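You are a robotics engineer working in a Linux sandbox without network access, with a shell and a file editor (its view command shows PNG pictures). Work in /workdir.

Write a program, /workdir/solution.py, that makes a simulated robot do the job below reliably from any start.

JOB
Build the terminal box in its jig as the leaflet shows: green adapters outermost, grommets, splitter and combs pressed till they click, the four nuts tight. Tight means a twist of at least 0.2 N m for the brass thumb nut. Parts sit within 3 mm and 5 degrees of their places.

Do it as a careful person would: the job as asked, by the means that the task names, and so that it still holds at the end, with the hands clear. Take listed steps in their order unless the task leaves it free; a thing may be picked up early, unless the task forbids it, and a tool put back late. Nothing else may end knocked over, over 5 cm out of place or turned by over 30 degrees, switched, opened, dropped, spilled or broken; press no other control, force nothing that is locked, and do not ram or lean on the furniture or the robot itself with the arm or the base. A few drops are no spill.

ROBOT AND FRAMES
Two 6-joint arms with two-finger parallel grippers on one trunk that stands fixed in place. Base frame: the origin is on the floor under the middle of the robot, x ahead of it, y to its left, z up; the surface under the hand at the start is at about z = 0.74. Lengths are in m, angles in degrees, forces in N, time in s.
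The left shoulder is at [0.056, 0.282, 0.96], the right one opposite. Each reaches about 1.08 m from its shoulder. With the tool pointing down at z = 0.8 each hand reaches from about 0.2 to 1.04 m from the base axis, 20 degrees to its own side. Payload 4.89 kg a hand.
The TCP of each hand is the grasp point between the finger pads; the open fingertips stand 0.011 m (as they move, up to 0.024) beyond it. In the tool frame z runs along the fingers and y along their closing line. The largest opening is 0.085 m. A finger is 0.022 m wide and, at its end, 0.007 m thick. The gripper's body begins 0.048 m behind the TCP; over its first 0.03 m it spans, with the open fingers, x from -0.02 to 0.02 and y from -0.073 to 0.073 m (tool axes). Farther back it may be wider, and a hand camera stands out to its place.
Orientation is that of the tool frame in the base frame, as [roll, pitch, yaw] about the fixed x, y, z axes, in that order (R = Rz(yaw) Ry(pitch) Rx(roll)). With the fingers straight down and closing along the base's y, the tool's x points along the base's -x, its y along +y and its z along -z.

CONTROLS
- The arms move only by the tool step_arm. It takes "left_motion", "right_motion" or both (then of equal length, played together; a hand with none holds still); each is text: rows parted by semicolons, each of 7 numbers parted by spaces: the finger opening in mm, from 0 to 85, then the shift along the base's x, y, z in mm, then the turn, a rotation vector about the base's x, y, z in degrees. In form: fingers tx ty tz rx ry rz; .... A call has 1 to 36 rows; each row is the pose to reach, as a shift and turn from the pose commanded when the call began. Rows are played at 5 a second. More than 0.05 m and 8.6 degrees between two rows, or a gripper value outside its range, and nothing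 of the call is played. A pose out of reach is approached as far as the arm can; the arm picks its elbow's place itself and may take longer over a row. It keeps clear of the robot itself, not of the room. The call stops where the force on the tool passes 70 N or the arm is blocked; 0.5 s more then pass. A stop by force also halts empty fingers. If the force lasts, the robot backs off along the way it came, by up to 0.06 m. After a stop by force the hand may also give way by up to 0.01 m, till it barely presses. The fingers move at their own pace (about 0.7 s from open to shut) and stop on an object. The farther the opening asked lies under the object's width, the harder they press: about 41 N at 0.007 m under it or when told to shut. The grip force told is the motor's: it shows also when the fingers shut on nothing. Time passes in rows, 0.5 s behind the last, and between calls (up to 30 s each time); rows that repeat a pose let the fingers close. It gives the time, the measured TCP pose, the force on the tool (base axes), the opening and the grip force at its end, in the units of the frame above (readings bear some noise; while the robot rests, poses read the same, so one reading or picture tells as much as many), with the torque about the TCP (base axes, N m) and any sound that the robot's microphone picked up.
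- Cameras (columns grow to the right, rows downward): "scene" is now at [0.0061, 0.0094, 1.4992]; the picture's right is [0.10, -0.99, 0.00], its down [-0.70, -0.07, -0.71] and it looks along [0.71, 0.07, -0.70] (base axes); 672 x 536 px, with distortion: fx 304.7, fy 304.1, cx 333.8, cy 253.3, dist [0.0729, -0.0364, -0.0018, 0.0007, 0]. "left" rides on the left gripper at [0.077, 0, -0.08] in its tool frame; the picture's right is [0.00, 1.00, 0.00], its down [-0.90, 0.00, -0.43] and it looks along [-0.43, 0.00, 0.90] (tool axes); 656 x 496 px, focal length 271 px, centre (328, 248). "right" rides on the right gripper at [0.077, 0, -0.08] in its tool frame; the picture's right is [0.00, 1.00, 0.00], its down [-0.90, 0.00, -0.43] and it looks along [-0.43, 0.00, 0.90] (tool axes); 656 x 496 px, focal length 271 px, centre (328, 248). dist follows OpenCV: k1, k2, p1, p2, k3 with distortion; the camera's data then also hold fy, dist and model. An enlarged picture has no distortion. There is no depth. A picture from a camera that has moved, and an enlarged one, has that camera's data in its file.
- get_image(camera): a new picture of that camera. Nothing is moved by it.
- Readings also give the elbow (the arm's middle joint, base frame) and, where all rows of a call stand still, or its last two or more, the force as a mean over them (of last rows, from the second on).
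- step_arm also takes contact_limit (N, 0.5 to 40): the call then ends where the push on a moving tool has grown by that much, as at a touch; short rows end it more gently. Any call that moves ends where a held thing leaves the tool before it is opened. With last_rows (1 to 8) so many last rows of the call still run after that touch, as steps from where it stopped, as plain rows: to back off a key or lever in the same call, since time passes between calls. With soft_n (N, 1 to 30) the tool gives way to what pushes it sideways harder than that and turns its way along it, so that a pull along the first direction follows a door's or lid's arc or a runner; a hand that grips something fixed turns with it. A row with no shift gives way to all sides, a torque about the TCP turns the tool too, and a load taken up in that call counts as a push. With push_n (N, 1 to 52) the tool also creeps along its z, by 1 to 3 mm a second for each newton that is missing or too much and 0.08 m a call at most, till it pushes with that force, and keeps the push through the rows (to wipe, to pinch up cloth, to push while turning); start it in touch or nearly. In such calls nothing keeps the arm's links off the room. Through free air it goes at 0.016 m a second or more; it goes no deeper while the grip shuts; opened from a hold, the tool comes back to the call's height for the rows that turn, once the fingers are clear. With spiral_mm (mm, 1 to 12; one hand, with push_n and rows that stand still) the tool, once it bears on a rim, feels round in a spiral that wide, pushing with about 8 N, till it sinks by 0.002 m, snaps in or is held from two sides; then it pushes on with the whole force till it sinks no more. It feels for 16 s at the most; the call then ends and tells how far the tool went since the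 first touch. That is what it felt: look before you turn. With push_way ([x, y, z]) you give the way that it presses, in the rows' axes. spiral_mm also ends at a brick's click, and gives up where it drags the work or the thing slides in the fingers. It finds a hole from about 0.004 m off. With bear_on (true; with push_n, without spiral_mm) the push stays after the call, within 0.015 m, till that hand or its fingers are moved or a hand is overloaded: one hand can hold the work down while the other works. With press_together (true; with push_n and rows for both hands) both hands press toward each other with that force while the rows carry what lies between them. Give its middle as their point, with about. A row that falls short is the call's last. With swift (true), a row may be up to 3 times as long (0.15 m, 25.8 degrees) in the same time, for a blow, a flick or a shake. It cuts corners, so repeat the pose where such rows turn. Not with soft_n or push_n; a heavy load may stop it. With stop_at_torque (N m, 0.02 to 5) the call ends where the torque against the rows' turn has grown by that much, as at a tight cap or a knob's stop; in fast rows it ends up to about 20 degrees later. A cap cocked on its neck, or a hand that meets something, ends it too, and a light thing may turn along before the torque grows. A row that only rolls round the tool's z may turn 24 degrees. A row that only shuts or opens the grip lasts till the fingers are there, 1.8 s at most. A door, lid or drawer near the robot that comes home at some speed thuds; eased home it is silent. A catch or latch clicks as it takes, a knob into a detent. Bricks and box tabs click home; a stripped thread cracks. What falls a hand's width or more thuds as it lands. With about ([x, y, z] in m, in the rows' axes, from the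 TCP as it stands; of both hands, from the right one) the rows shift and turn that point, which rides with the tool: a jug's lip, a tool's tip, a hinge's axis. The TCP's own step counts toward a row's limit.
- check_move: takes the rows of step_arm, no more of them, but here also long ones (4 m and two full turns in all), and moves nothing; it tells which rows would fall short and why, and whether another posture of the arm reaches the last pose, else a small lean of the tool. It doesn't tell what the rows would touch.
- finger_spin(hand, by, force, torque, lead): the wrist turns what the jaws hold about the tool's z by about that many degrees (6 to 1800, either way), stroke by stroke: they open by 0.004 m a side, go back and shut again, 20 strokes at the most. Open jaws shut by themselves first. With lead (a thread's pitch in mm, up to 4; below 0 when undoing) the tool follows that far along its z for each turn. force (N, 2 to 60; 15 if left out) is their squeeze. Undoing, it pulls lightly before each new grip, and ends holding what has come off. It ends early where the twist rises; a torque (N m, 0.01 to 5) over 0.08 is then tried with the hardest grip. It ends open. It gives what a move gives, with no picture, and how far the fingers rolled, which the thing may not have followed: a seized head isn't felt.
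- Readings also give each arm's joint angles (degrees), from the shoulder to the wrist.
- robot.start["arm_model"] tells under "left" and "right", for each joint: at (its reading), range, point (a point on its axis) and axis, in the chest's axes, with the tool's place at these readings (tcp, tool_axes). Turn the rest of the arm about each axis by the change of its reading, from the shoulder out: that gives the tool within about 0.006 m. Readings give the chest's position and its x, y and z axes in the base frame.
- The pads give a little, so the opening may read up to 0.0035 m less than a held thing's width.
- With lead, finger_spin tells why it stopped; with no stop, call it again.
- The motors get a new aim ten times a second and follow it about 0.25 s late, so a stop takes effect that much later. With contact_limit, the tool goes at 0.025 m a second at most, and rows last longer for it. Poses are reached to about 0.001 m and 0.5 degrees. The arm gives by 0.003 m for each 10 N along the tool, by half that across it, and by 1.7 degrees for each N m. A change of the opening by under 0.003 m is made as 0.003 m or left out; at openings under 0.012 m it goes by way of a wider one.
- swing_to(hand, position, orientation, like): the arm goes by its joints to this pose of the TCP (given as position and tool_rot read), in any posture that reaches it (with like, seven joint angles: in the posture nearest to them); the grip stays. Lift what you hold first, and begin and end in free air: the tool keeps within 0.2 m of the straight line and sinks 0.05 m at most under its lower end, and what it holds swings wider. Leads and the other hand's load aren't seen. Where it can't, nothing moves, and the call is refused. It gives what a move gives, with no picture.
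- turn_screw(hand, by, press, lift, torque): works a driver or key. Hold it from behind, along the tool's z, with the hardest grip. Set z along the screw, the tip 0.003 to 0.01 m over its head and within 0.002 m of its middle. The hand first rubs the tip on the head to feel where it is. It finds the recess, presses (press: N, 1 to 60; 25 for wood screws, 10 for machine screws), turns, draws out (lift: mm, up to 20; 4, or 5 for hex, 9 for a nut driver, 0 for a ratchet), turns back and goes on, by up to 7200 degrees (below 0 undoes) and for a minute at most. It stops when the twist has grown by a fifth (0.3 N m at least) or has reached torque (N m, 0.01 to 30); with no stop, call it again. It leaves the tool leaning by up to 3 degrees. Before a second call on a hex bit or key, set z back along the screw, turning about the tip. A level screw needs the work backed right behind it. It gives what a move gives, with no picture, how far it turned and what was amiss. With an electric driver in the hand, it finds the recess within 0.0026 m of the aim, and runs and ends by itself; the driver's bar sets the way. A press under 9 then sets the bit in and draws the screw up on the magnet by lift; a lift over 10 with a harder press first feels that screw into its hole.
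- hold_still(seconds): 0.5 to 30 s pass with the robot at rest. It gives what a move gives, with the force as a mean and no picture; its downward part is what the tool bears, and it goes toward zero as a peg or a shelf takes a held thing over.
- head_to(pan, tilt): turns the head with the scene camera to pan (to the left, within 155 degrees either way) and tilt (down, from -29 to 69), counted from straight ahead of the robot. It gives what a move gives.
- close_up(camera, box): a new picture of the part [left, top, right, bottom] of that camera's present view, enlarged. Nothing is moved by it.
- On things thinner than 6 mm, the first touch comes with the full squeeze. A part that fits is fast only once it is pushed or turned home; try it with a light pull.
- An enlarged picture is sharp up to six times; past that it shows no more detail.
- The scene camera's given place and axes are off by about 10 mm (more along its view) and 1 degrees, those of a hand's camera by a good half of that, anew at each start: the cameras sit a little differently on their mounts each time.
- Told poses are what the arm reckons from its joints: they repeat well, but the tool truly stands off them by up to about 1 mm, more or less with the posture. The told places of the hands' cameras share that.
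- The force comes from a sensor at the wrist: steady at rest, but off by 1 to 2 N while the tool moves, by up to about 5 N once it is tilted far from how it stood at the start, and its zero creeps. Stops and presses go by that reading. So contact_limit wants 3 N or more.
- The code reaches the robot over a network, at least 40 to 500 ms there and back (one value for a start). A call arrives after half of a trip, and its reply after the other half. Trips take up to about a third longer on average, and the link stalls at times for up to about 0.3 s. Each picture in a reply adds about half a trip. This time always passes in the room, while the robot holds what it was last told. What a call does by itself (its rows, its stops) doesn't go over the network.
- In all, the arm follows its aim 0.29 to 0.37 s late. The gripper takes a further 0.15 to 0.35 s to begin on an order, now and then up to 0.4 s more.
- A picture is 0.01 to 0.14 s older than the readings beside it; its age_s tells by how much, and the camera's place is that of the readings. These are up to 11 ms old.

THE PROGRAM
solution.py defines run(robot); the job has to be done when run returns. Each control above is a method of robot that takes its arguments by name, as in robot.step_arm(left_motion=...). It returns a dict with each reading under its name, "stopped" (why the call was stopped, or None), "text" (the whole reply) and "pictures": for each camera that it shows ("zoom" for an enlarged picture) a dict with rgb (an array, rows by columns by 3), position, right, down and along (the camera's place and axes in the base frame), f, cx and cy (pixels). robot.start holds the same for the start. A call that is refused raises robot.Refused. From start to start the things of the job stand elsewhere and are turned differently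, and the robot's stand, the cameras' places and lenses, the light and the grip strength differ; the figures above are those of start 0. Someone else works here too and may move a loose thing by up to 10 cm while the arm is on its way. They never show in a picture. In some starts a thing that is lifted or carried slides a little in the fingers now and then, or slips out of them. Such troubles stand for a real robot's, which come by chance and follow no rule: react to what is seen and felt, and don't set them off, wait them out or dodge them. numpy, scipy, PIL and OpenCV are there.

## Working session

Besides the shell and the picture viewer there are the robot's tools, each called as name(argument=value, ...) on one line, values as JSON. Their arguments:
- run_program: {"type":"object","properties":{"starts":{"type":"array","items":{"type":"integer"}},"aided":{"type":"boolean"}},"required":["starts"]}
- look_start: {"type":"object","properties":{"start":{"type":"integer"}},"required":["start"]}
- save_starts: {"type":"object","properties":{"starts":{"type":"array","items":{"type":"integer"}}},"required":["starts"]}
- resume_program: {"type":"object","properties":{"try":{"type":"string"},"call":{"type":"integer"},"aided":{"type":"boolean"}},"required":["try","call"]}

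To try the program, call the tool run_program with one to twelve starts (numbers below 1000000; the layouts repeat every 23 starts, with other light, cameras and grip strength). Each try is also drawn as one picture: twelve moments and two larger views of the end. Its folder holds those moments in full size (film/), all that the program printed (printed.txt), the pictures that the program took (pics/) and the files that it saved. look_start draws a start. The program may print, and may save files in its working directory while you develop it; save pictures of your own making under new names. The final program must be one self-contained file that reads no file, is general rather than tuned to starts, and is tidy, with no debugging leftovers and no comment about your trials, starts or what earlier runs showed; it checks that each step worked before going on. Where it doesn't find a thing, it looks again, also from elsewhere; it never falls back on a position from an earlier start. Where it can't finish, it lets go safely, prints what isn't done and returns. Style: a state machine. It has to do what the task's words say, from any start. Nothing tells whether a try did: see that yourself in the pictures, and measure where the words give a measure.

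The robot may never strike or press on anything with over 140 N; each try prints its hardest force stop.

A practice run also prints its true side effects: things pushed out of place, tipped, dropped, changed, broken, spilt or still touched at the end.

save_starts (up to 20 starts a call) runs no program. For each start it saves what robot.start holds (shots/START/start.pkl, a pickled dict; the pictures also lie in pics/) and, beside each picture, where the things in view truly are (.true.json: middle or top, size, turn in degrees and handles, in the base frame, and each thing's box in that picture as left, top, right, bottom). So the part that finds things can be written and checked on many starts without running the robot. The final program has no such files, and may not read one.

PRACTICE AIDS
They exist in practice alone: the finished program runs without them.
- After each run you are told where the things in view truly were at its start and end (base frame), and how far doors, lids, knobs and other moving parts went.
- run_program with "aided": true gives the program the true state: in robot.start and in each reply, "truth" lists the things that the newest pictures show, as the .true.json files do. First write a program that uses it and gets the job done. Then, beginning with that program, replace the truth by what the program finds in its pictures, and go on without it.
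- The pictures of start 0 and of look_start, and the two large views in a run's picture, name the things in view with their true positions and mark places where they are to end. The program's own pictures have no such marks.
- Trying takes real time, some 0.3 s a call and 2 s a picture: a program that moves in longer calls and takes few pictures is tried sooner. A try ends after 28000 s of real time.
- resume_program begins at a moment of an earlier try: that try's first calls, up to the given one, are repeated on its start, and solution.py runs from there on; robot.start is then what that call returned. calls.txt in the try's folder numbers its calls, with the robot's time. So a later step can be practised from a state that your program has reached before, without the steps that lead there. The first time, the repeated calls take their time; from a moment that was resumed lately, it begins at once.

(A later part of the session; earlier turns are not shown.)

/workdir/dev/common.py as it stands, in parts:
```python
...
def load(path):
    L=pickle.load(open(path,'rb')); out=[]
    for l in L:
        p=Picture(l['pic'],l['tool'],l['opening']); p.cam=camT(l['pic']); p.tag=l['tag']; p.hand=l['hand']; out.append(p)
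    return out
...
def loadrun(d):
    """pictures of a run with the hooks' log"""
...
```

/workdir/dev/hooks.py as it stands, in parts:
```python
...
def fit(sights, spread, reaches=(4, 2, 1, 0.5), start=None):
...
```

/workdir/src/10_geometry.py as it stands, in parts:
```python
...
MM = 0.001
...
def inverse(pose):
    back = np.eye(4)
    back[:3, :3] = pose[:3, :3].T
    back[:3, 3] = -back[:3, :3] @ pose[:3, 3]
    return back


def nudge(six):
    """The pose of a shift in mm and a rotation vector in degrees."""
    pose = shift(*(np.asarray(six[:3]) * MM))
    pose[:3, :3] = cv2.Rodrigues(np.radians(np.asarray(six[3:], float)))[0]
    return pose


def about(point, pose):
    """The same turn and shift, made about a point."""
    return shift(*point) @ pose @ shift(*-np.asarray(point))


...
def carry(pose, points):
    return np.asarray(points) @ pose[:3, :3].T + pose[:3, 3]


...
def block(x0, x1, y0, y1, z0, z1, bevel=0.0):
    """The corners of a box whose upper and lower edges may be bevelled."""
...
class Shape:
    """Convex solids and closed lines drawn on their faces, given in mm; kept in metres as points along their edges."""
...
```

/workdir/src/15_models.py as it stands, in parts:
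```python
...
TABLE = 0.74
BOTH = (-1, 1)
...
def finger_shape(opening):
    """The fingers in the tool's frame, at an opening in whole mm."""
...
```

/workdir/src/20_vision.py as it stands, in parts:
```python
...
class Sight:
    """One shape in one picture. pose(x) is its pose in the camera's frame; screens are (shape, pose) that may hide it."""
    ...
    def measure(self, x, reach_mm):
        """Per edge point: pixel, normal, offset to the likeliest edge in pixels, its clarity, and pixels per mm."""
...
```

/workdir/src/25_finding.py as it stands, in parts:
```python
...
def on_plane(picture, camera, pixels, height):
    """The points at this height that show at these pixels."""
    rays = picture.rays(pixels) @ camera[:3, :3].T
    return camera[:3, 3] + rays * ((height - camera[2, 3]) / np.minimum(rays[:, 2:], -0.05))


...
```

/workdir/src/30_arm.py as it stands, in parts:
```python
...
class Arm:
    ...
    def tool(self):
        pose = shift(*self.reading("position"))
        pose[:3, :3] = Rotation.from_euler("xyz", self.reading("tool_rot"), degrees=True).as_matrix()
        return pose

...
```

run_program(starts=[0])

```text
start 0: the program ran to its end; ended at 211 s after 85 calls; force stops 0; side effects: wt grommet0 is still touched; picture: runs/009_start0/film.png
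truly, at the start (base frame, m): green duplex adapter middle [0.622, -0.053, 0.753], turned -102.0 degrees; blue duplex adapter middle [0.741, -0.071, 0.753], turned -1.0 degrees; blue duplex adapter middle [0.634, 0.019, 0.753], turned 71.0 degrees; green duplex adapter middle [0.766, -0.193, 0.753], turned 116.0 degrees; drying capsule middle [0.72, -0.117, 0.759], turned 113.0 degrees; white splice cassette middle [0.696, 0.504, 0.746], turned -89.0 degrees; yellow splice cassette middle [0.758, 0.355, 0.746], turned -88.0 degrees; cassette lid middle [0.958, 0.044, 0.744], turned -56.0 degrees; rim gasket middle [0.967, -0.24, 0.744], turned -130.0 degrees; housing cover middle [0.91, 0.355, 0.753], turned -93.0 degrees; cable grommet middle [0.959, 0.19, 0.749], turned -77.0 degrees; cable grommet middle [0.865, 0.552, 0.749], turned -167.0 degrees; mini splitter middle [0.631, 0.101, 0.746], turned -160.0 degrees; splice comb middle [0.792, 0.58, 0.744], turned 161.0 degrees; splice comb middle [0.721, 0.603, 0.744], turned -157.0 degrees; brass thumb nut middle [0.666, 0.167, 0.747], turned -22.0 degrees
truly, at the end (base frame, m): green duplex adapter middle [0.622, -0.053, 0.753], turned -102.0 degrees; blue duplex adapter middle [0.741, -0.071, 0.753], turned -1.0 degrees; blue duplex adapter middle [0.634, 0.019, 0.753], turned 71.0 degrees; green duplex adapter middle [0.766, -0.193, 0.753], turned 116.0 degrees; drying capsule middle [0.72, -0.117, 0.759], turned 113.0 degrees; white splice cassette middle [0.696, 0.504, 0.746], turned -89.0 degrees; yellow splice cassette middle [0.758, 0.355, 0.746], turned -88.0 degrees; cassette lid middle [0.958, 0.044, 0.744], turned -56.0 degrees; rim gasket middle [0.967, -0.24, 0.744], turned -130.0 degrees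; housing cover middle [0.91, 0.355, 0.753], turned -93.0 degrees; cable grommet middle [0.547, 0.499, 1.011], turned -87.0 degrees; cable grommet middle [0.865, 0.552, 0.749], turned -167.0 degrees; mini splitter middle [0.631, 0.101, 0.746], turned -160.0 degrees; splice comb middle [0.792, 0.58, 0.744], turned 161.0 degrees; splice comb middle [0.721, 0.603, 0.744], turned -157.0 degrees; brass thumb nut middle [0.666, 0.167, 0.747], turned -22.0 degrees
PRESS: the left arm fell short
Not done: grommet
Not done: grommet
Not done: green adapter
Not done: blue adapter
Not done: blue adapter
Not done: green adapter
Not done: capsule
Not done: splitter
Not done: white cassette
Not done: comb
Not done: yellow cassette
Not done: comb
Not done: lid
Not done: gasket
Not done: cover
Not done: nut
Not done: nut
Not done: nut
Not done: nut
```

```bash
cd /workdir && tail -n +4 runs/009_start0/trace.txt; python3 - <<'E'
import pickle
D=pickle.load(open('runs/009_start0/log.pkl','rb'))
for e in D['log'][72:84]:
    r=e['reply']
    if 'left_position' in r: print(e['n'],e['where'][-3:],r['left_position'],r['left_force'],r['left_opening'],e['args']['left_motion'].split(';')[-1])
E
```

```text
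[18]      fit_mount [ 2.27  0.95  5.89  0.74 -0.29  0.6   0.71  0.48 -0.02 -0.24] sup 0.59/16941
[18]     things whi96 com90 yel96 gas86 gro89 nut92 blu96 blu96 cap96 nut96 gre95 gre94 nut94 spl75 lid96 nut96 cov95 gro85 com87 [795.43  99.22 739.98] -90.14
[18]     plan left stage [958.2  190.05] -> [708.2  265.05] tilt 45 roll -104->-53 w 28.0 op 40.0 cpu 0.2
[18] AIM grommet left t=61
[21]      fit_loose [0.22 0.   0.71 0.   0.   0.88] sup 0.69/356
[21]      fit_loose [-1.94  0.14 -0.04  0.    0.   -0.28] sup 0.48/350
[21]     plan left stage [958.83 189.1 ] -> [708.83 264.1 ] tilt 44 roll -100->-49 w 28.0 op 40.0 cpu 0.6
[21] PICK grommet left t=73
[23]      fit_loose [-0.08 -0.08  0.35  0.    0.    0.07] sup 0.69/557
[27] STAGE grommet left t=87
[29]      fit_held [-1.89  0.21  1.37 -0.24 -0.39  0.12] sup 0.64/146
[30]     step_arm ['contact_limit'] z 24.7 F [1.5, -0.4, 2.3] op 28.1 
[32]     plan left final [708.83 264.1 ] -> [767.67 198.79] tilt 0 roll 45->-6 w 17.6 op 29.6 cpu 0.0
[32] AIM grommet left t=100
[35]      fit_loose [0.22 0.2  0.48 0.   0.   0.5 ] sup 0.53/217
[35]      fit_loose [-1.48 -1.82 -0.07  0.    0.    2.86] sup 0.24/219
[35]     plan left stage [710.14 267.55] -> [710.14 267.55] tilt 45 roll 49->-26 w 17.6 op 29.6 cpu 0.6
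[35] PICK grommet left t=106
[37]      fit_loose [ 0.02  0.08 -0.48  0.    0.   -1.56] sup 0.40/538
[41] STAGE grommet left t=120
[43]      fit_held [ 3.07  0.73 -3.41  0.66  3.06 -0.15] sup 0.27/283
[44]     step_arm ['contact_limit'] z 27.8 F [-0.7, 0.9, 1.3] op 17.9 stopped in row 4 (left hand): touch
[46]     plan left final [710.14 267.55] -> [767.67 198.79] tilt 0 roll -45->-6 w 17.6 op 29.6 cpu 0.0
[46] AIM grommet left t=133
[49]      fit_loose [ 0.25 -0.1   0.77  0.    0.    0.51] sup 0.75/247
[49]      fit_loose [-0.68 -0.9  -0.04  0.    0.   12.71] sup 0.16/236
[49]     plan left stage [708.93 265.41] -> [708.93 265.41] tilt 45 roll -26->-49 w 17.6 op 29.6 cpu 0.6
[49] PICK grommet left t=137
[52]      fit_loose [-0.    0.18 -0.23  0.    0.    0.08] sup 0.66/432
[55] STAGE grommet left t=151
[57]      fit_held [-0.86  0.03  0.27 -0.09  1.37 -0.01] sup 0.84/168
[58]     step_arm ['contact_limit'] z 25.0 F [1.2, -1.0, 3.3] op 17.9 
[60]     plan left final [708.93 265.41] -> [767.67 198.79] tilt 0 roll -45->-6 w 17.6 op 29.6 cpu 0.0
[60] AIM grommet left t=162
[63]      fit_loose [ 0.81  0.37  1.14  0.    0.   -0.5 ] sup 0.49/352
[63]      fit_loose [-0.33 -0.71 -0.16  0.    0.    0.41] sup 0.13/339
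[63]     plan left final [710.59 266.96] -> [767.67 198.79] tilt 0 roll -45->-6 w 17.6 op 29.6 cpu 0.5
[63] PICK grommet left t=166
[65]      fit_loose [-0.05 -0.07 -0.11  0.    0.    0.05] sup 0.52/669
[68] INSERT grommet left t=177
[70]      fit_held [ 0.09 -0.1  -0.18 -0.17  0.81 -0.27] sup 0.46/292
[71]      fit_housing [-0.15 -0.1   0.27  0.    0.   -0.02] sup 0.57/3597
[73]     step_arm ['contact_limit'] z 72.6 F [-0.4, -0.1, 0.8] op 17.9 stopped in row 7 (left hand): touch
[75]     short 24.32
[75] PRESS grommet left t=189
[79]     step_arm ['push_n'] z 87.6 F [-14.8, -3.0, 52.9] op 0.0 
[82] MISHAP the left arm fell short
[82] RECOVER grommet left t=202
[82] LEAVE grommet left t=202
73 ['insert', 'play', 'call'] [0.7677, 0.1987, 0.8126] [-0.4, -0.1, 0.8] 0.0179  9.600 -0.341 0.294 -31.116 0.130 -0.206 -0.231
74 ['fingers', 'play', 'call'] [0.7678, 0.1987, 0.8127] [0.2, -0.1, 0.7] 0.0207  21.100 0.000 0.000 0.000 0.000 0.000 0.000
75 ['play_freely', 'play', 'call'] [0.768, 0.1984, 0.8412] [0.3, 0.0, 0.2] 0.0207  21.100 0.000 0.000 29.000 0.000 0.000 0.000
76 ['fingers', 'play', 'call'] [0.768, 0.1984, 0.8411] [0.2, 0.1, 0.1] 0.0  0.000 0.000 0.000 0.000 0.000 0.000 0.000
77 ['play_freely', 'play', 'call'] [0.7669, 0.1995, 0.8338] [-0.2, 0.0, 0.3] 0.0  0.000 -0.435 0.300 -7.494 -0.188 1.002 -0.002
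78 ['play_freely', 'play', 'call'] [0.768, 0.1987, 0.8337] [-0.1, 0.0, -0.1] 0.0  0.000 0.665 -0.800 -0.194 0.401 0.095 0.000
79 ['press', 'play', 'call'] [0.7683, 0.1955, 0.8276] [-14.8, -3.0, 52.9] 0.0  0.000 0.000 0.000 0.000 0.000 0.000 0.000
80 ['play_freely', 'play', 'call'] [0.769, 0.1988, 0.8284] [-2.9, -4.7, 32.6] 0.0  0.000 -0.735 3.200 8.690 0.207 0.598 -0.099
81 ['play_freely', 'play', 'call'] [0.7682, 0.2007, 0.8278] [2.6, -3.4, 14.7] 0.0  0.000 -1.435 -0.100 7.890 -0.001 -0.100 0.100
82 ['play_freely', 'play', 'call'] [0.7667, 0.2002, 0.8286] [4.3, 0.8, 0.1] 0.0  0.000 -0.635 -2.000 8.490 -0.402 -0.195 0.001
83 ['fingers', 'play', 'call'] [0.7666, 0.2003, 0.8287] [-0.3, 0.2, 0.2] 0.0087  8.000 0.000 0.000 0.000 0.000 0.000 0.000
84 ['play_freely', 'play', 'call'] [0.548, 0.499, 1.0493] [0.4, -0.1, 1.0] 0.0087  8.000 -216.600 299.700 221.300 0.099 -0.101 0.600
```

```bash
cd /workdir && python3 dev/show.py 009 s0.66 c3 raw 35 49 63 65 70 71; ls runs/009_start0/film; python3 -c "
import cv2,glob
f=sorted(glob.glob('runs/009_start0/film/*'))
a=cv2.imread('v/a.png'); b=cv2.imread('runs/009_start0/film.png'); print(b.shape,[cv2.imread(x).shape for x in f[-2:]])"
```

```text
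00_0s.png
01_19s.png
02_43s.png
03_53s.png
04_73s.png
05_94s.png
06_106s.png
07_127s.png
08_145s.png
09_166s.png
10_198s.png
11_211s.png
(1000, 1280, 3) [(400, 640, 3), (400, 640, 3)]
```

View /workdir/v/a.png

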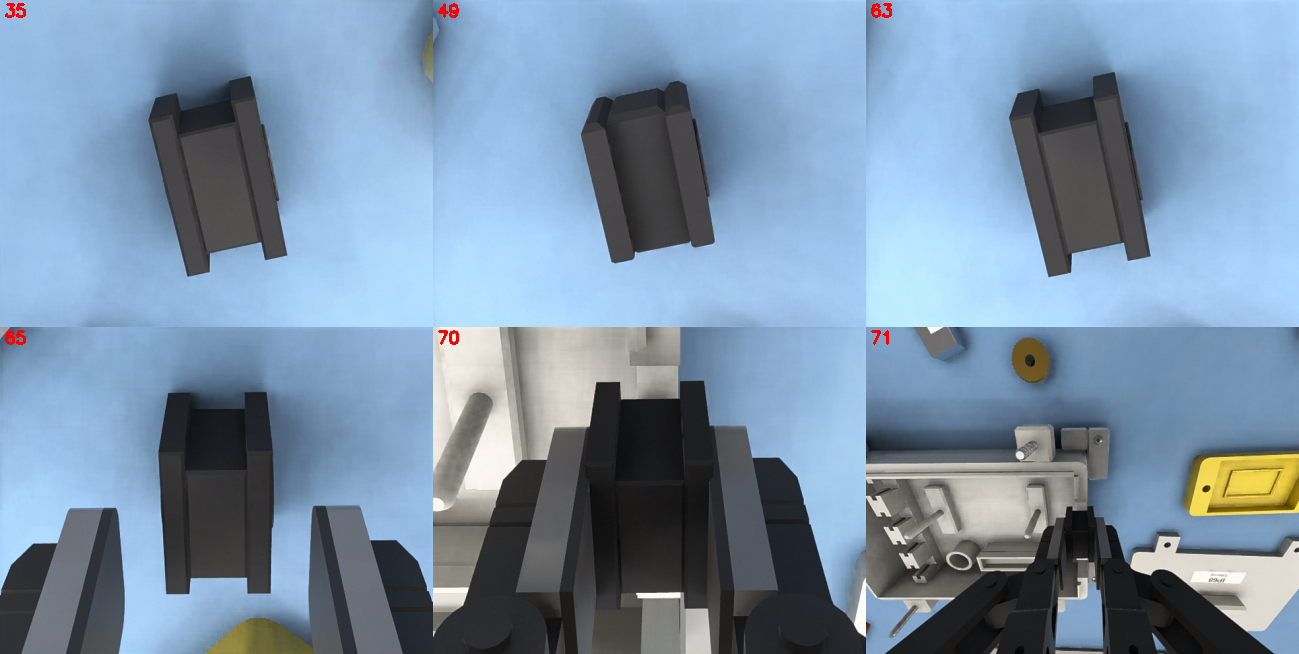

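```bash
cd /workdir && cat > dev/tune.py <<'E'
exec(open('/workdir/dev/common.py').read())
def runpics(r):
    d=glob.glob(f'/workdir/runs/{r}*')[0]; D=pickle.load(open(d+'/log.pkl','rb')); P={p.n:p for p in loadrun(d)}
    S=[x for x in D['notes'] if x['who']=='state']; M=dict(zip(('left','right'),S[-1]['mounts']))
    for p in P.values(): p.mount=M[p.hand]; p.camera=p.tool@p.mount; p.scr=[(finger_shape(round(p.opening)),inverse(p.mount))]
    return P,S,D
def pickgroups(r,name):
    """(overhead, near) pictures and pose of each pick of this kind"""
    P,S,D=runpics(r); out=[]
    for a,b in zip(S,S[1:]):
        if a['name']=='aim' and b['name']=='pick':
            ps=[p for n,p in P.items() if a['n']<n<=b['n']][-1:]+[p for n,p in P.items() if n>b['n']][:1]
            c=on_plane(ps[0],ps[0].camera,[ps[0].size/2],TABLE+.01)[0]
            t=min(b['loose'],key=lambda t:np.linalg.norm(t[1][:3,3]-c))
            if name in t[0]: out.append((ps,t[1]))
    return out
def score(shape,groups,verbose=False,spread=(3,3,1,0,0,4)):
    tot=0
    for ps,pose in groups:
        mid=carry(pose,shape.middle)
        S=[Sight(p,shape,lambda x,p=p:inverse(p.camera)@about(mid,nudge(x))@pose,p.scr) for p in ps]
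        r=fit(S,spread,(2,1,0.5)); c=0;w=0
        for s in S:
            _,_,off,cl,wt,sc=s.measure(r.x,0.5); c+=(wt*cl*np.exp(-(off/sc/0.15)**2)).sum(); w+=wt.sum()
        tot+=c*shape.spacing/MM
        if verbose: print('  ',r.x.round(2),round(r.support,2),round(c/w,2))
    return tot
def tune(make,p0,groups,steps=(0.4,0.2,0.1),**k):
    p=np.array(p0,float); best=score(make(*p),groups,True,**k)
    for st in steps:
        for _ in range(2):
            for i in range(len(p)):
                for sg in(1,-1):
                    q=p.copy(); q[i]+=sg*st; v=score(make(*q),groups,**k)
                    if v>best: best,p=v,q; break
    print(p,round(best)); score(make(*p),groups,True,**k); return p
E
cat > /tmp/a.py <<'E'
exec(open('/workdir/dev/tune.py').read())
G=pickgroups('009','grommet'); 
G=[G[0],G[2],G[3]]
def make(a,b,c,d,h,bv,bc): return Shape([block(a*s,b*s,-c,c,12-h,12+h,bv) for s in BOTH]+[np.array([[x,s*y,12+t*z] for x in(-5.5,5.5) for s in BOTH for t in BOTH for y,z in((d,h-bc),(d-bc,h))])],spacing=0.8)
tune(make,[4.8,8.8,14,10.7,12,1.2,1.2],G)
E
timeout 500 python3 /tmp/a.py
```

```text
   [-0.09 -0.12  0.55  0.    0.    0.08] 0.71 0.41
   [-0.03  0.17  0.14  0.    0.    0.21] 0.67 0.26
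   [ 0.04  0.03 -0.44  0.    0.    0.08] 0.57 0.31
[ 5.6  9.  14.  10.6 12.   1.2  1.1] 683
   [-0.09 -0.1   0.4   0.    0.    0.07] 0.71 0.42
   [ 0.17  0.17 -1.07  0.    0.    0.05] 0.49 0.29
   [ 0.16  0.05 -0.71  0.    0.   -0.05] 0.5 0.37
```

```bash
cd /workdir && ls && wc -l src/* dev/* && cat build.sh && cat src/00_head.py src/10_geometry.py src/15_models.py
```

```text
__pycache__
build.sh
dev
mont.py
pics
runs
shots
solution.py
src
start0
v
    11 src/00_head.py
   177 src/10_geometry.py
    95 src/15_models.py
    66 src/17_kinds.py
   110 src/20_vision.py
   160 src/25_finding.py
   170 src/30_arm.py
   193 src/40_bench.py
    88 src/45_measuring.py
   196 src/50_job.py
    21 dev/ba.py
    24 dev/ba2.py
    37 dev/ba3.py
     2 dev/bench0.pkl
     5 dev/bench1.pkl
     1 dev/bench10.pkl
     3 dev/bench11.pkl
     1 dev/bench2.pkl
     2 dev/bench3.pkl
     5 dev/bench4.pkl
     5 dev/bench5.pkl
     6 dev/bench6.pkl
     3 dev/bench7.pkl
     3 dev/bench8.pkl
     5 dev/bench9.pkl
    15 dev/cal0.py
    14 dev/cal1.py
     1 dev/cams0.pkl
    50 dev/common.py
    22 dev/edges.py
    13 dev/fing.py
   109 dev/hooks.py
    21 dev/house.py
    32 dev/house2.py
    11 dev/hposes.pkl
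    50 dev/lib0.py
    19 dev/lv.py
    28 dev/parts.py
    19 dev/show.py
    17 dev/side.py
    16 dev/survey.py
    34 dev/survey2.py
     7 dev/survey3.py
    33 dev/t_plan.py
    19 dev/t_survey.py
    34 dev/tri.py
    94 dev/truth.pkl
    36 dev/tune.py
     9 dev/v1.py
  2092 total
#!/bin/bash
# ./build.sh [dev [extra python]]
cd /workdir; cat src/*.py > solution.py
if [ "$1" = dev ]; then cat dev/hooks.py >> solution.py; echo "$2" >> solution.py; fi
python3 -m py_compile solution.py
import enum
import functools
import itertools
import math
from collections import namedtuple

import cv2
import numpy as np
from scipy.spatial import ConvexHull
from scipy.spatial.transform import Rotation

# ---------------------------------------------------------------------------------------------------------------------
# Poses and solid models
# ---------------------------------------------------------------------------------------------------------------------

MM = 0.001
UP = np.array([0.0, 0.0, 1.0])


def shift(x=0.0, y=0.0, z=0.0):
    pose = np.eye(4)
    pose[:3, 3] = x, y, z
    return pose


def turn(axis, degrees):
    c, s = math.cos(math.radians(degrees)), math.sin(math.radians(degrees))
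    i, j = {"x": (1, 2), "y": (2, 0), "z": (0, 1)}[axis]
    pose = np.eye(4)
    pose[i, i], pose[i, j], pose[j, i], pose[j, j] = c, -s, s, c
    return pose


def inverse(pose):
    back = np.eye(4)
    back[:3, :3] = pose[:3, :3].T
    back[:3, 3] = -back[:3, :3] @ pose[:3, 3]
    return back


def nudge(six):
    """The pose of a shift in mm and a rotation vector in degrees."""
    pose = shift(*(np.asarray(six[:3]) * MM))
    pose[:3, :3] = cv2.Rodrigues(np.radians(np.asarray(six[3:], float)))[0]
    return pose


def about(point, pose):
    """The same turn and shift, made about a point."""
    return shift(*point) @ pose @ shift(*-np.asarray(point))


def difference(pose, base):
    """The six numbers that nudge base into pose, in base's own axes."""
    step = inverse(base) @ pose
    return np.r_[step[:3, 3] / MM, Rotation.from_matrix(step[:3, :3]).as_rotvec(degrees=True)]


def carry(pose, points):
    return np.asarray(points) @ pose[:3, :3].T + pose[:3, 3]


def unit(vector):
    return vector / max(np.linalg.norm(vector), 1e-12)


def heading(pose):
    return math.degrees(math.atan2(pose[1, 0], pose[0, 0]))


def tilt(pose):
    return math.degrees(math.atan2(math.hypot(pose[0, 2], pose[1, 2]), pose[2, 2]))


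def wrap(degrees, period=360.0):
    return (degrees + period / 2) % period - period / 2


def ring(radius, count=24, x=0.0, y=0.0):
    angles = np.arange(count) * 2 * math.pi / count
    return np.c_[x + radius * np.cos(angles), y + radius * np.sin(angles)]


def outline(length, width, radius=0.0, x=0.0, y=0.0):
    """A rectangle, with rounded corners if a radius is given."""
    points = []
    for quarter, (sx, sy) in enumerate([(1, 1), (-1, 1), (-1, -1), (1, -1)]):
        angles = (quarter + np.linspace(0, 1, 5 if radius else 1)) * math.pi / 2
        points.append(np.c_[x + sx * (length / 2 - radius) + radius * np.cos(angles),
                            y + sy * (width / 2 - radius) + radius * np.sin(angles)])
    return np.vstack(points)


def level(polygon, z):
    return np.c_[polygon, np.full(len(polygon), float(z))]


def prism(polygon, low, high):
    return np.vstack([level(polygon, low), level(polygon, high)])


def block(x0, x1, y0, y1, z0, z1, bevel=0.0):
    """The corners of a box whose upper and lower edges may be bevelled."""
    def layer(inset):
        return outline(abs(x1 - x0) - 2 * inset, abs(y1 - y0) - 2 * inset, 0, (x0 + x1) / 2, (y0 + y1) / 2)
    if not bevel:
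        return prism(layer(0), z0, z1)
    return np.vstack([prism(layer(bevel), z0, z1), prism(layer(0), z0 + bevel, z1 - bevel)])


def rod(radius, z0, z1, bevel=0.0, x=0.0, y=0.0):
    """The corners of an upright cylinder whose upper edge may be bevelled."""
    return np.vstack([prism(ring(radius, 24, x, y), z0, z1 - bevel), level(ring(radius - bevel, 24, x, y), z1)])


class Shape:
    """Convex solids and closed lines drawn on their faces, given in mm; kept in metres as points along their edges."""

    def __init__(self, solids, lines=(), spacing=1.5):
        self.solids = [corners * MM for corners in solids]
        self.corners = np.vstack(self.solids)
        self.low, self.high = self.corners.min(0), self.corners.max(0)
        self.middle, self.radius = (self.low + self.high) / 2, np.linalg.norm(self.high - self.low) / 2
        self.spacing = spacing * MM
        edges, planes = [], []
        for number, corners in enumerate(solids):
            hull = ConvexHull(corners * MM)
            planes.append(np.unique(hull.equations.round(7), axis=0))
            for face, neighbours in enumerate(hull.neighbors):
                for far, other in enumerate(neighbours):
                    one, two = hull.equations[face, :3], hull.equations[other, :3]
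                    if face < other and one @ two < 0.9999:
                        a, b = hull.points[np.delete(hull.simplices[face], far)]
                        edges.append((a, b, one, two, one @ two < 0.8, number))
        for line in lines:
            normal = unit(np.cross(line, np.roll(line, -1, axis=0)).sum(0))
            edges += [(a * MM, b * MM, normal, normal, True, -1) for a, b in zip(line, np.roll(line, -1, axis=0))]
        self.planes = np.vstack(planes)
        self.first_plane = np.cumsum([0] + [len(p) for p in planes[:-1]])
        rows = []
        for index, (a, b, one, two, crease, number) in enumerate(edges):
            length = np.linalg.norm(b - a)
            count = max(1, round(length / self.spacing))
            rows += [np.r_[a + (b - a) * (k + 0.5) / count, (b - a) / length, one, two, crease, number,
                           length / count / self.spacing, index] for k in range(count)]
        rows = np.array(rows)
        own = rows[:, 13:14] == np.arange(len(solids))
        rows = rows[(rows[:, 13] < 0) | np.all((self.gaps(rows[:, :3]) > 2e-5) | own, axis=1)]
        self.points, self.tangents, self.one, self.two = (rows[:, k:k + 3] for k in (0, 3, 6, 9))
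        self.crease, self.share, self.edge = rows[:, 12] > 0, rows[:, 14], rows[:, 15].astype(int)

    def gaps(self, points):
        """How far each point lies outside each solid."""
        return np.maximum.reduceat(points @ self.planes[:, :3].T + self.planes[:, 3], self.first_plane, axis=1)

    def hides(self, eye, points, margin=0.0):
        """Which of the points are hidden from the eye by this shape, grown by the margin."""
        normals, offsets = self.planes[:, :3], self.planes[:, 3] - margin + 5e-5
        at_eye = normals @ eye + offsets
        rise = points @ normals.T + offsets - at_eye
        where = -at_eye / np.where(np.abs(rise) < 1e-12, 1e-12, rise)
        enters = np.maximum.reduceat(np.where(rise < -1e-12, where, 0.0), self.first_plane, axis=1)
        leaves = np.minimum.reduceat(np.where(rise < -1e-12, 1.0, where), self.first_plane, axis=1)
        return np.any(np.maximum(enters, 0.0) < np.minimum(leaves, 1.0), axis=1)

    def facing(self, eye):
        """The numbers of the edge points that show from the eye."""
        toward = eye - self.points
        one, two = (self.one * toward).sum(1) > 0, (self.two * toward).sum(1) > 0
        chosen = np.flatnonzero((one != two) | (one & two & self.crease))
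        return chosen[~self.hides(eye, self.points[chosen])]


def clearance(shape, pose, obstacles, enough=0.03):
    """The gap between a shape and the nearest of the obstacles, each a (shape, pose), if less than enough."""
    least = enough
    for other, other_pose in obstacles:
        step = inverse(other_pose) @ pose
        if np.linalg.norm(carry(step, shape.middle) - other.middle) < shape.radius + other.radius + least:
            for one, two, between in ((shape, other, step), (other, shape, inverse(step))):
                points = carry(between, one.points)
                points = points[np.all((points > two.low - least) & (points < two.high + least), axis=1)]
                least = min(least, two.gaps(points).min()) if len(points) else least
    return least


def lowest(shape, pose):
    return carry(pose, shape.corners)[:, 2].min()


# ---------------------------------------------------------------------------------------------------------------------
# The housing, the parts and the hand (mm). The housing's x points to its adapter end, its y to its back.
# ---------------------------------------------------------------------------------------------------------------------

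TABLE = 0.74
BOTH = (-1, 1)
STUDS = [(x, y) for x, y in ((-70, -80), (70, 80), (70, -80), (-70, 80))]


def housing_shape():
    rim = outline(208, 138, 6)
    solids = [prism(np.vstack([rim[s * rim[:, 1] > 0], [[-104, 60 * s], [104, 60 * s]]]), 0, 42) for s in BOTH]
    solids += [block(95, 104, -60, 60, 0, 42), block(-104, -95, -60, 60, 0, 18), block(-95, 95, -60, 60, 0, 4)]
    solids += [block(-104, -95, a, b, 18, 42) for a, b in ((-60, -39), (-17, 17), (39, 60))]
    solids += [block(-95, 95, 60 * s, 63 * s, 41, 46, 0.8) for s in BOTH] + [block(95, 98, -60, 60, 41, 46, 0.8)]
    solids += [block(-98, -95, a, b, 41, 46, 0.8) for a, b in ((-60, -43), (-13, 13), (43, 60))]
    solids += [rod(3, 10, 48, 1, x, -13) for x in (-58, 34)] + [block(x - 8, x + 8, -38, 12, 2, 10, 1) for x in (-58, 34)]
    solids += [block(-63, 3, 29, 47, 3, 27), rod(12.6, 3, 21, 0, 26, 39)]
    solids += [block(x, x + 4.1, y + 5.4 * s, y + 9.5 * s, 3, 30) for x in (60, 67.9) for y in (-45, -15, 15, 45) for s in BOTH]
    solids += [block(60, 72, a, b, 3, 30) for a, b in ((-60, -54.5), (-35.5, -24.5), (-5.5, 5.5), (24.5, 35.5), (54.5, 60))]
    solids += [rod(3, 40, 67, 1, x, y) for x, y in STUDS]
    solids += [block(x - 11, x + 11, y - 11, y + 11, 0, 42, 2) for x, y in STUDS]
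    return Shape(solids, [level(outline(60.6, 12.6, 0, -30, 38), 26), level(ring(9.6, 24, 26, 39), 21)], 2.0)


def plate(length, width, height):
    return prism(outline(length, width, 6), 0, height)


def cassette_shape():
    end = outline(112, 56, 6)
    solids = [prism(np.vstack([end[s * end[:, 0] > 0], [[40 * s, -28], [40 * s, 28]]]), 0, 12) for s in BOTH]
    solids += [block(-40, 40, 25 * s, 28 * s, 0, 12) for s in BOTH]
    solids += [block(-40, 40, -25, 25, 0, 2), block(-22.4, 22.4, -13.4, 13.4, 1, 5)]
    return Shape(solids, [level(ring(3.5, 16, 46 * s), 12) for s in BOTH])


def gasket_shape():
    rim = outline(208, 138, 6)
    solids = [prism(np.vstack([rim[s * rim[:, 1] > 0], [[-104, 63 * s], [104, 63 * s]]]), 0, 8) for s in BOTH]
    return Shape(solids + [block(98 * s, 104 * s, -63, 63, 0, 8) for s in BOTH], spacing=3.0)


def cover_shape():
    solids = [plate(208, 138, 8), block(-30, 30, -7, 7, 5, 26, 3)]
    solids += [block(x - 11, x + 11, y - 11, y + 11, 0, 8) for x, y in STUDS]
    return Shape(solids, [level(ring(3.5, 16, x, y), 8) for x, y in STUDS], 3.0)


HOUSING = housing_shape()
JIG = Shape([block(105 * sx, 120 * sx, 44 * sy, 85 * sy, 0, 14) for sx in BOTH for sy in BOTH]
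            + [block(82 * sx, 105 * sx, 70 * sy, 85 * sy, 0, 14) for sx in BOTH for sy in BOTH], spacing=20)
ADAPTER = Shape([block(-13.7, 13.7, -5.05, 5.05, 0, 26, 1.2), block(-1.5, 1.5, -9, 9, 0, 26, 1)], spacing=0.8)
GROMMET = Shape([block(5 * s, 8.8 * s, -14, 14, 0, 24, 1.3) for s in BOTH] + [block(-5, 5, -10.5, 10.5, 0, 24, 1.3)], spacing=0.8)
CAPSULE = Shape([rod(9, 0, 38, 1.5)], spacing=1.0)
SPLITTER = Shape([block(-30, 30, -6, 6, 0, 21)], [np.array([[x, -6, z] for x, z in outline(40, 10, 0, 0, 15)])], 1.0)
CASSETTE = cassette_shape()
COMB = Shape([block(-20, 20, -11, 11, 0, 7.5)], spacing=1.0)
LID = Shape([plate(112, 56, 8)], [level(ring(3.5, 16, 46 * s), 8) for s in BOTH])
GASKET = gasket_shape()
COVER = cover_shape()
NUT = Shape([rod(12.3, 5, 15, 1), rod(7, 0, 6)], [level(ring(3.2, 16), 15)], 1.0)


def fingertip(opening):
    """How far the fingertips stand beyond the TCP."""
    return math.sqrt(57.5 ** 2 - (opening / 2 - 5.5) ** 2) - 33.2


def pads(opening):
    tip = fingertip(opening)
    side = np.vstack([outline(22, 9, 4.4, 0, tip - 4.5), [[-11, tip - 37.5], [11, tip - 37.5]]])
    return [np.array([[x, s * (opening / 2 + y), z] for x, z in side for y in (0, 6.4)]) for s in BOTH]


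@functools.lru_cache(maxsize=None)
def finger_shape(opening):
    """The fingers in the tool's frame, at an opening in whole mm."""
    tip, half, solids = fingertip(opening), opening / 2, pads(opening)
    for s in BOTH:
        solids.append(np.array([[x, s * y, z] for x in (-7, 7) for y, z in (
            (half + 3, tip - 2), (half + 8, tip - 2), (half + 13.5, tip - 9), (half + 13.5, tip - 38), (half + 3, tip - 38))]))
        solids.append(np.array([[x, s * y, z] for x in (-14, 14) for y, z in (
            (half, tip - 38), (half + 15, tip - 35), (half + 32, tip - 56), (max(half + 32, 62), -85), (10, -85))]))
    return Shape(solids, spacing=10)


@functools.lru_cache(maxsize=None)
def hand_shape(opening):
    """The fingers with the gripper's body and its camera."""
    body = [block(-42, 42, -46, 46, -260, -96), block(-32, 32, -46, 46, -96, -58), block(-61, -30, -29, 29, -129, -80)]
    camera = np.array([[x, y, z] for y in (-28, 28) for x, z in ((60, -88), (92, -77), (108, -110), (84, -129), (30, -129), (30, -100))])
    return Shape([solid / MM for solid in finger_shape(opening).solids] + body + [camera], spacing=3.0)
```

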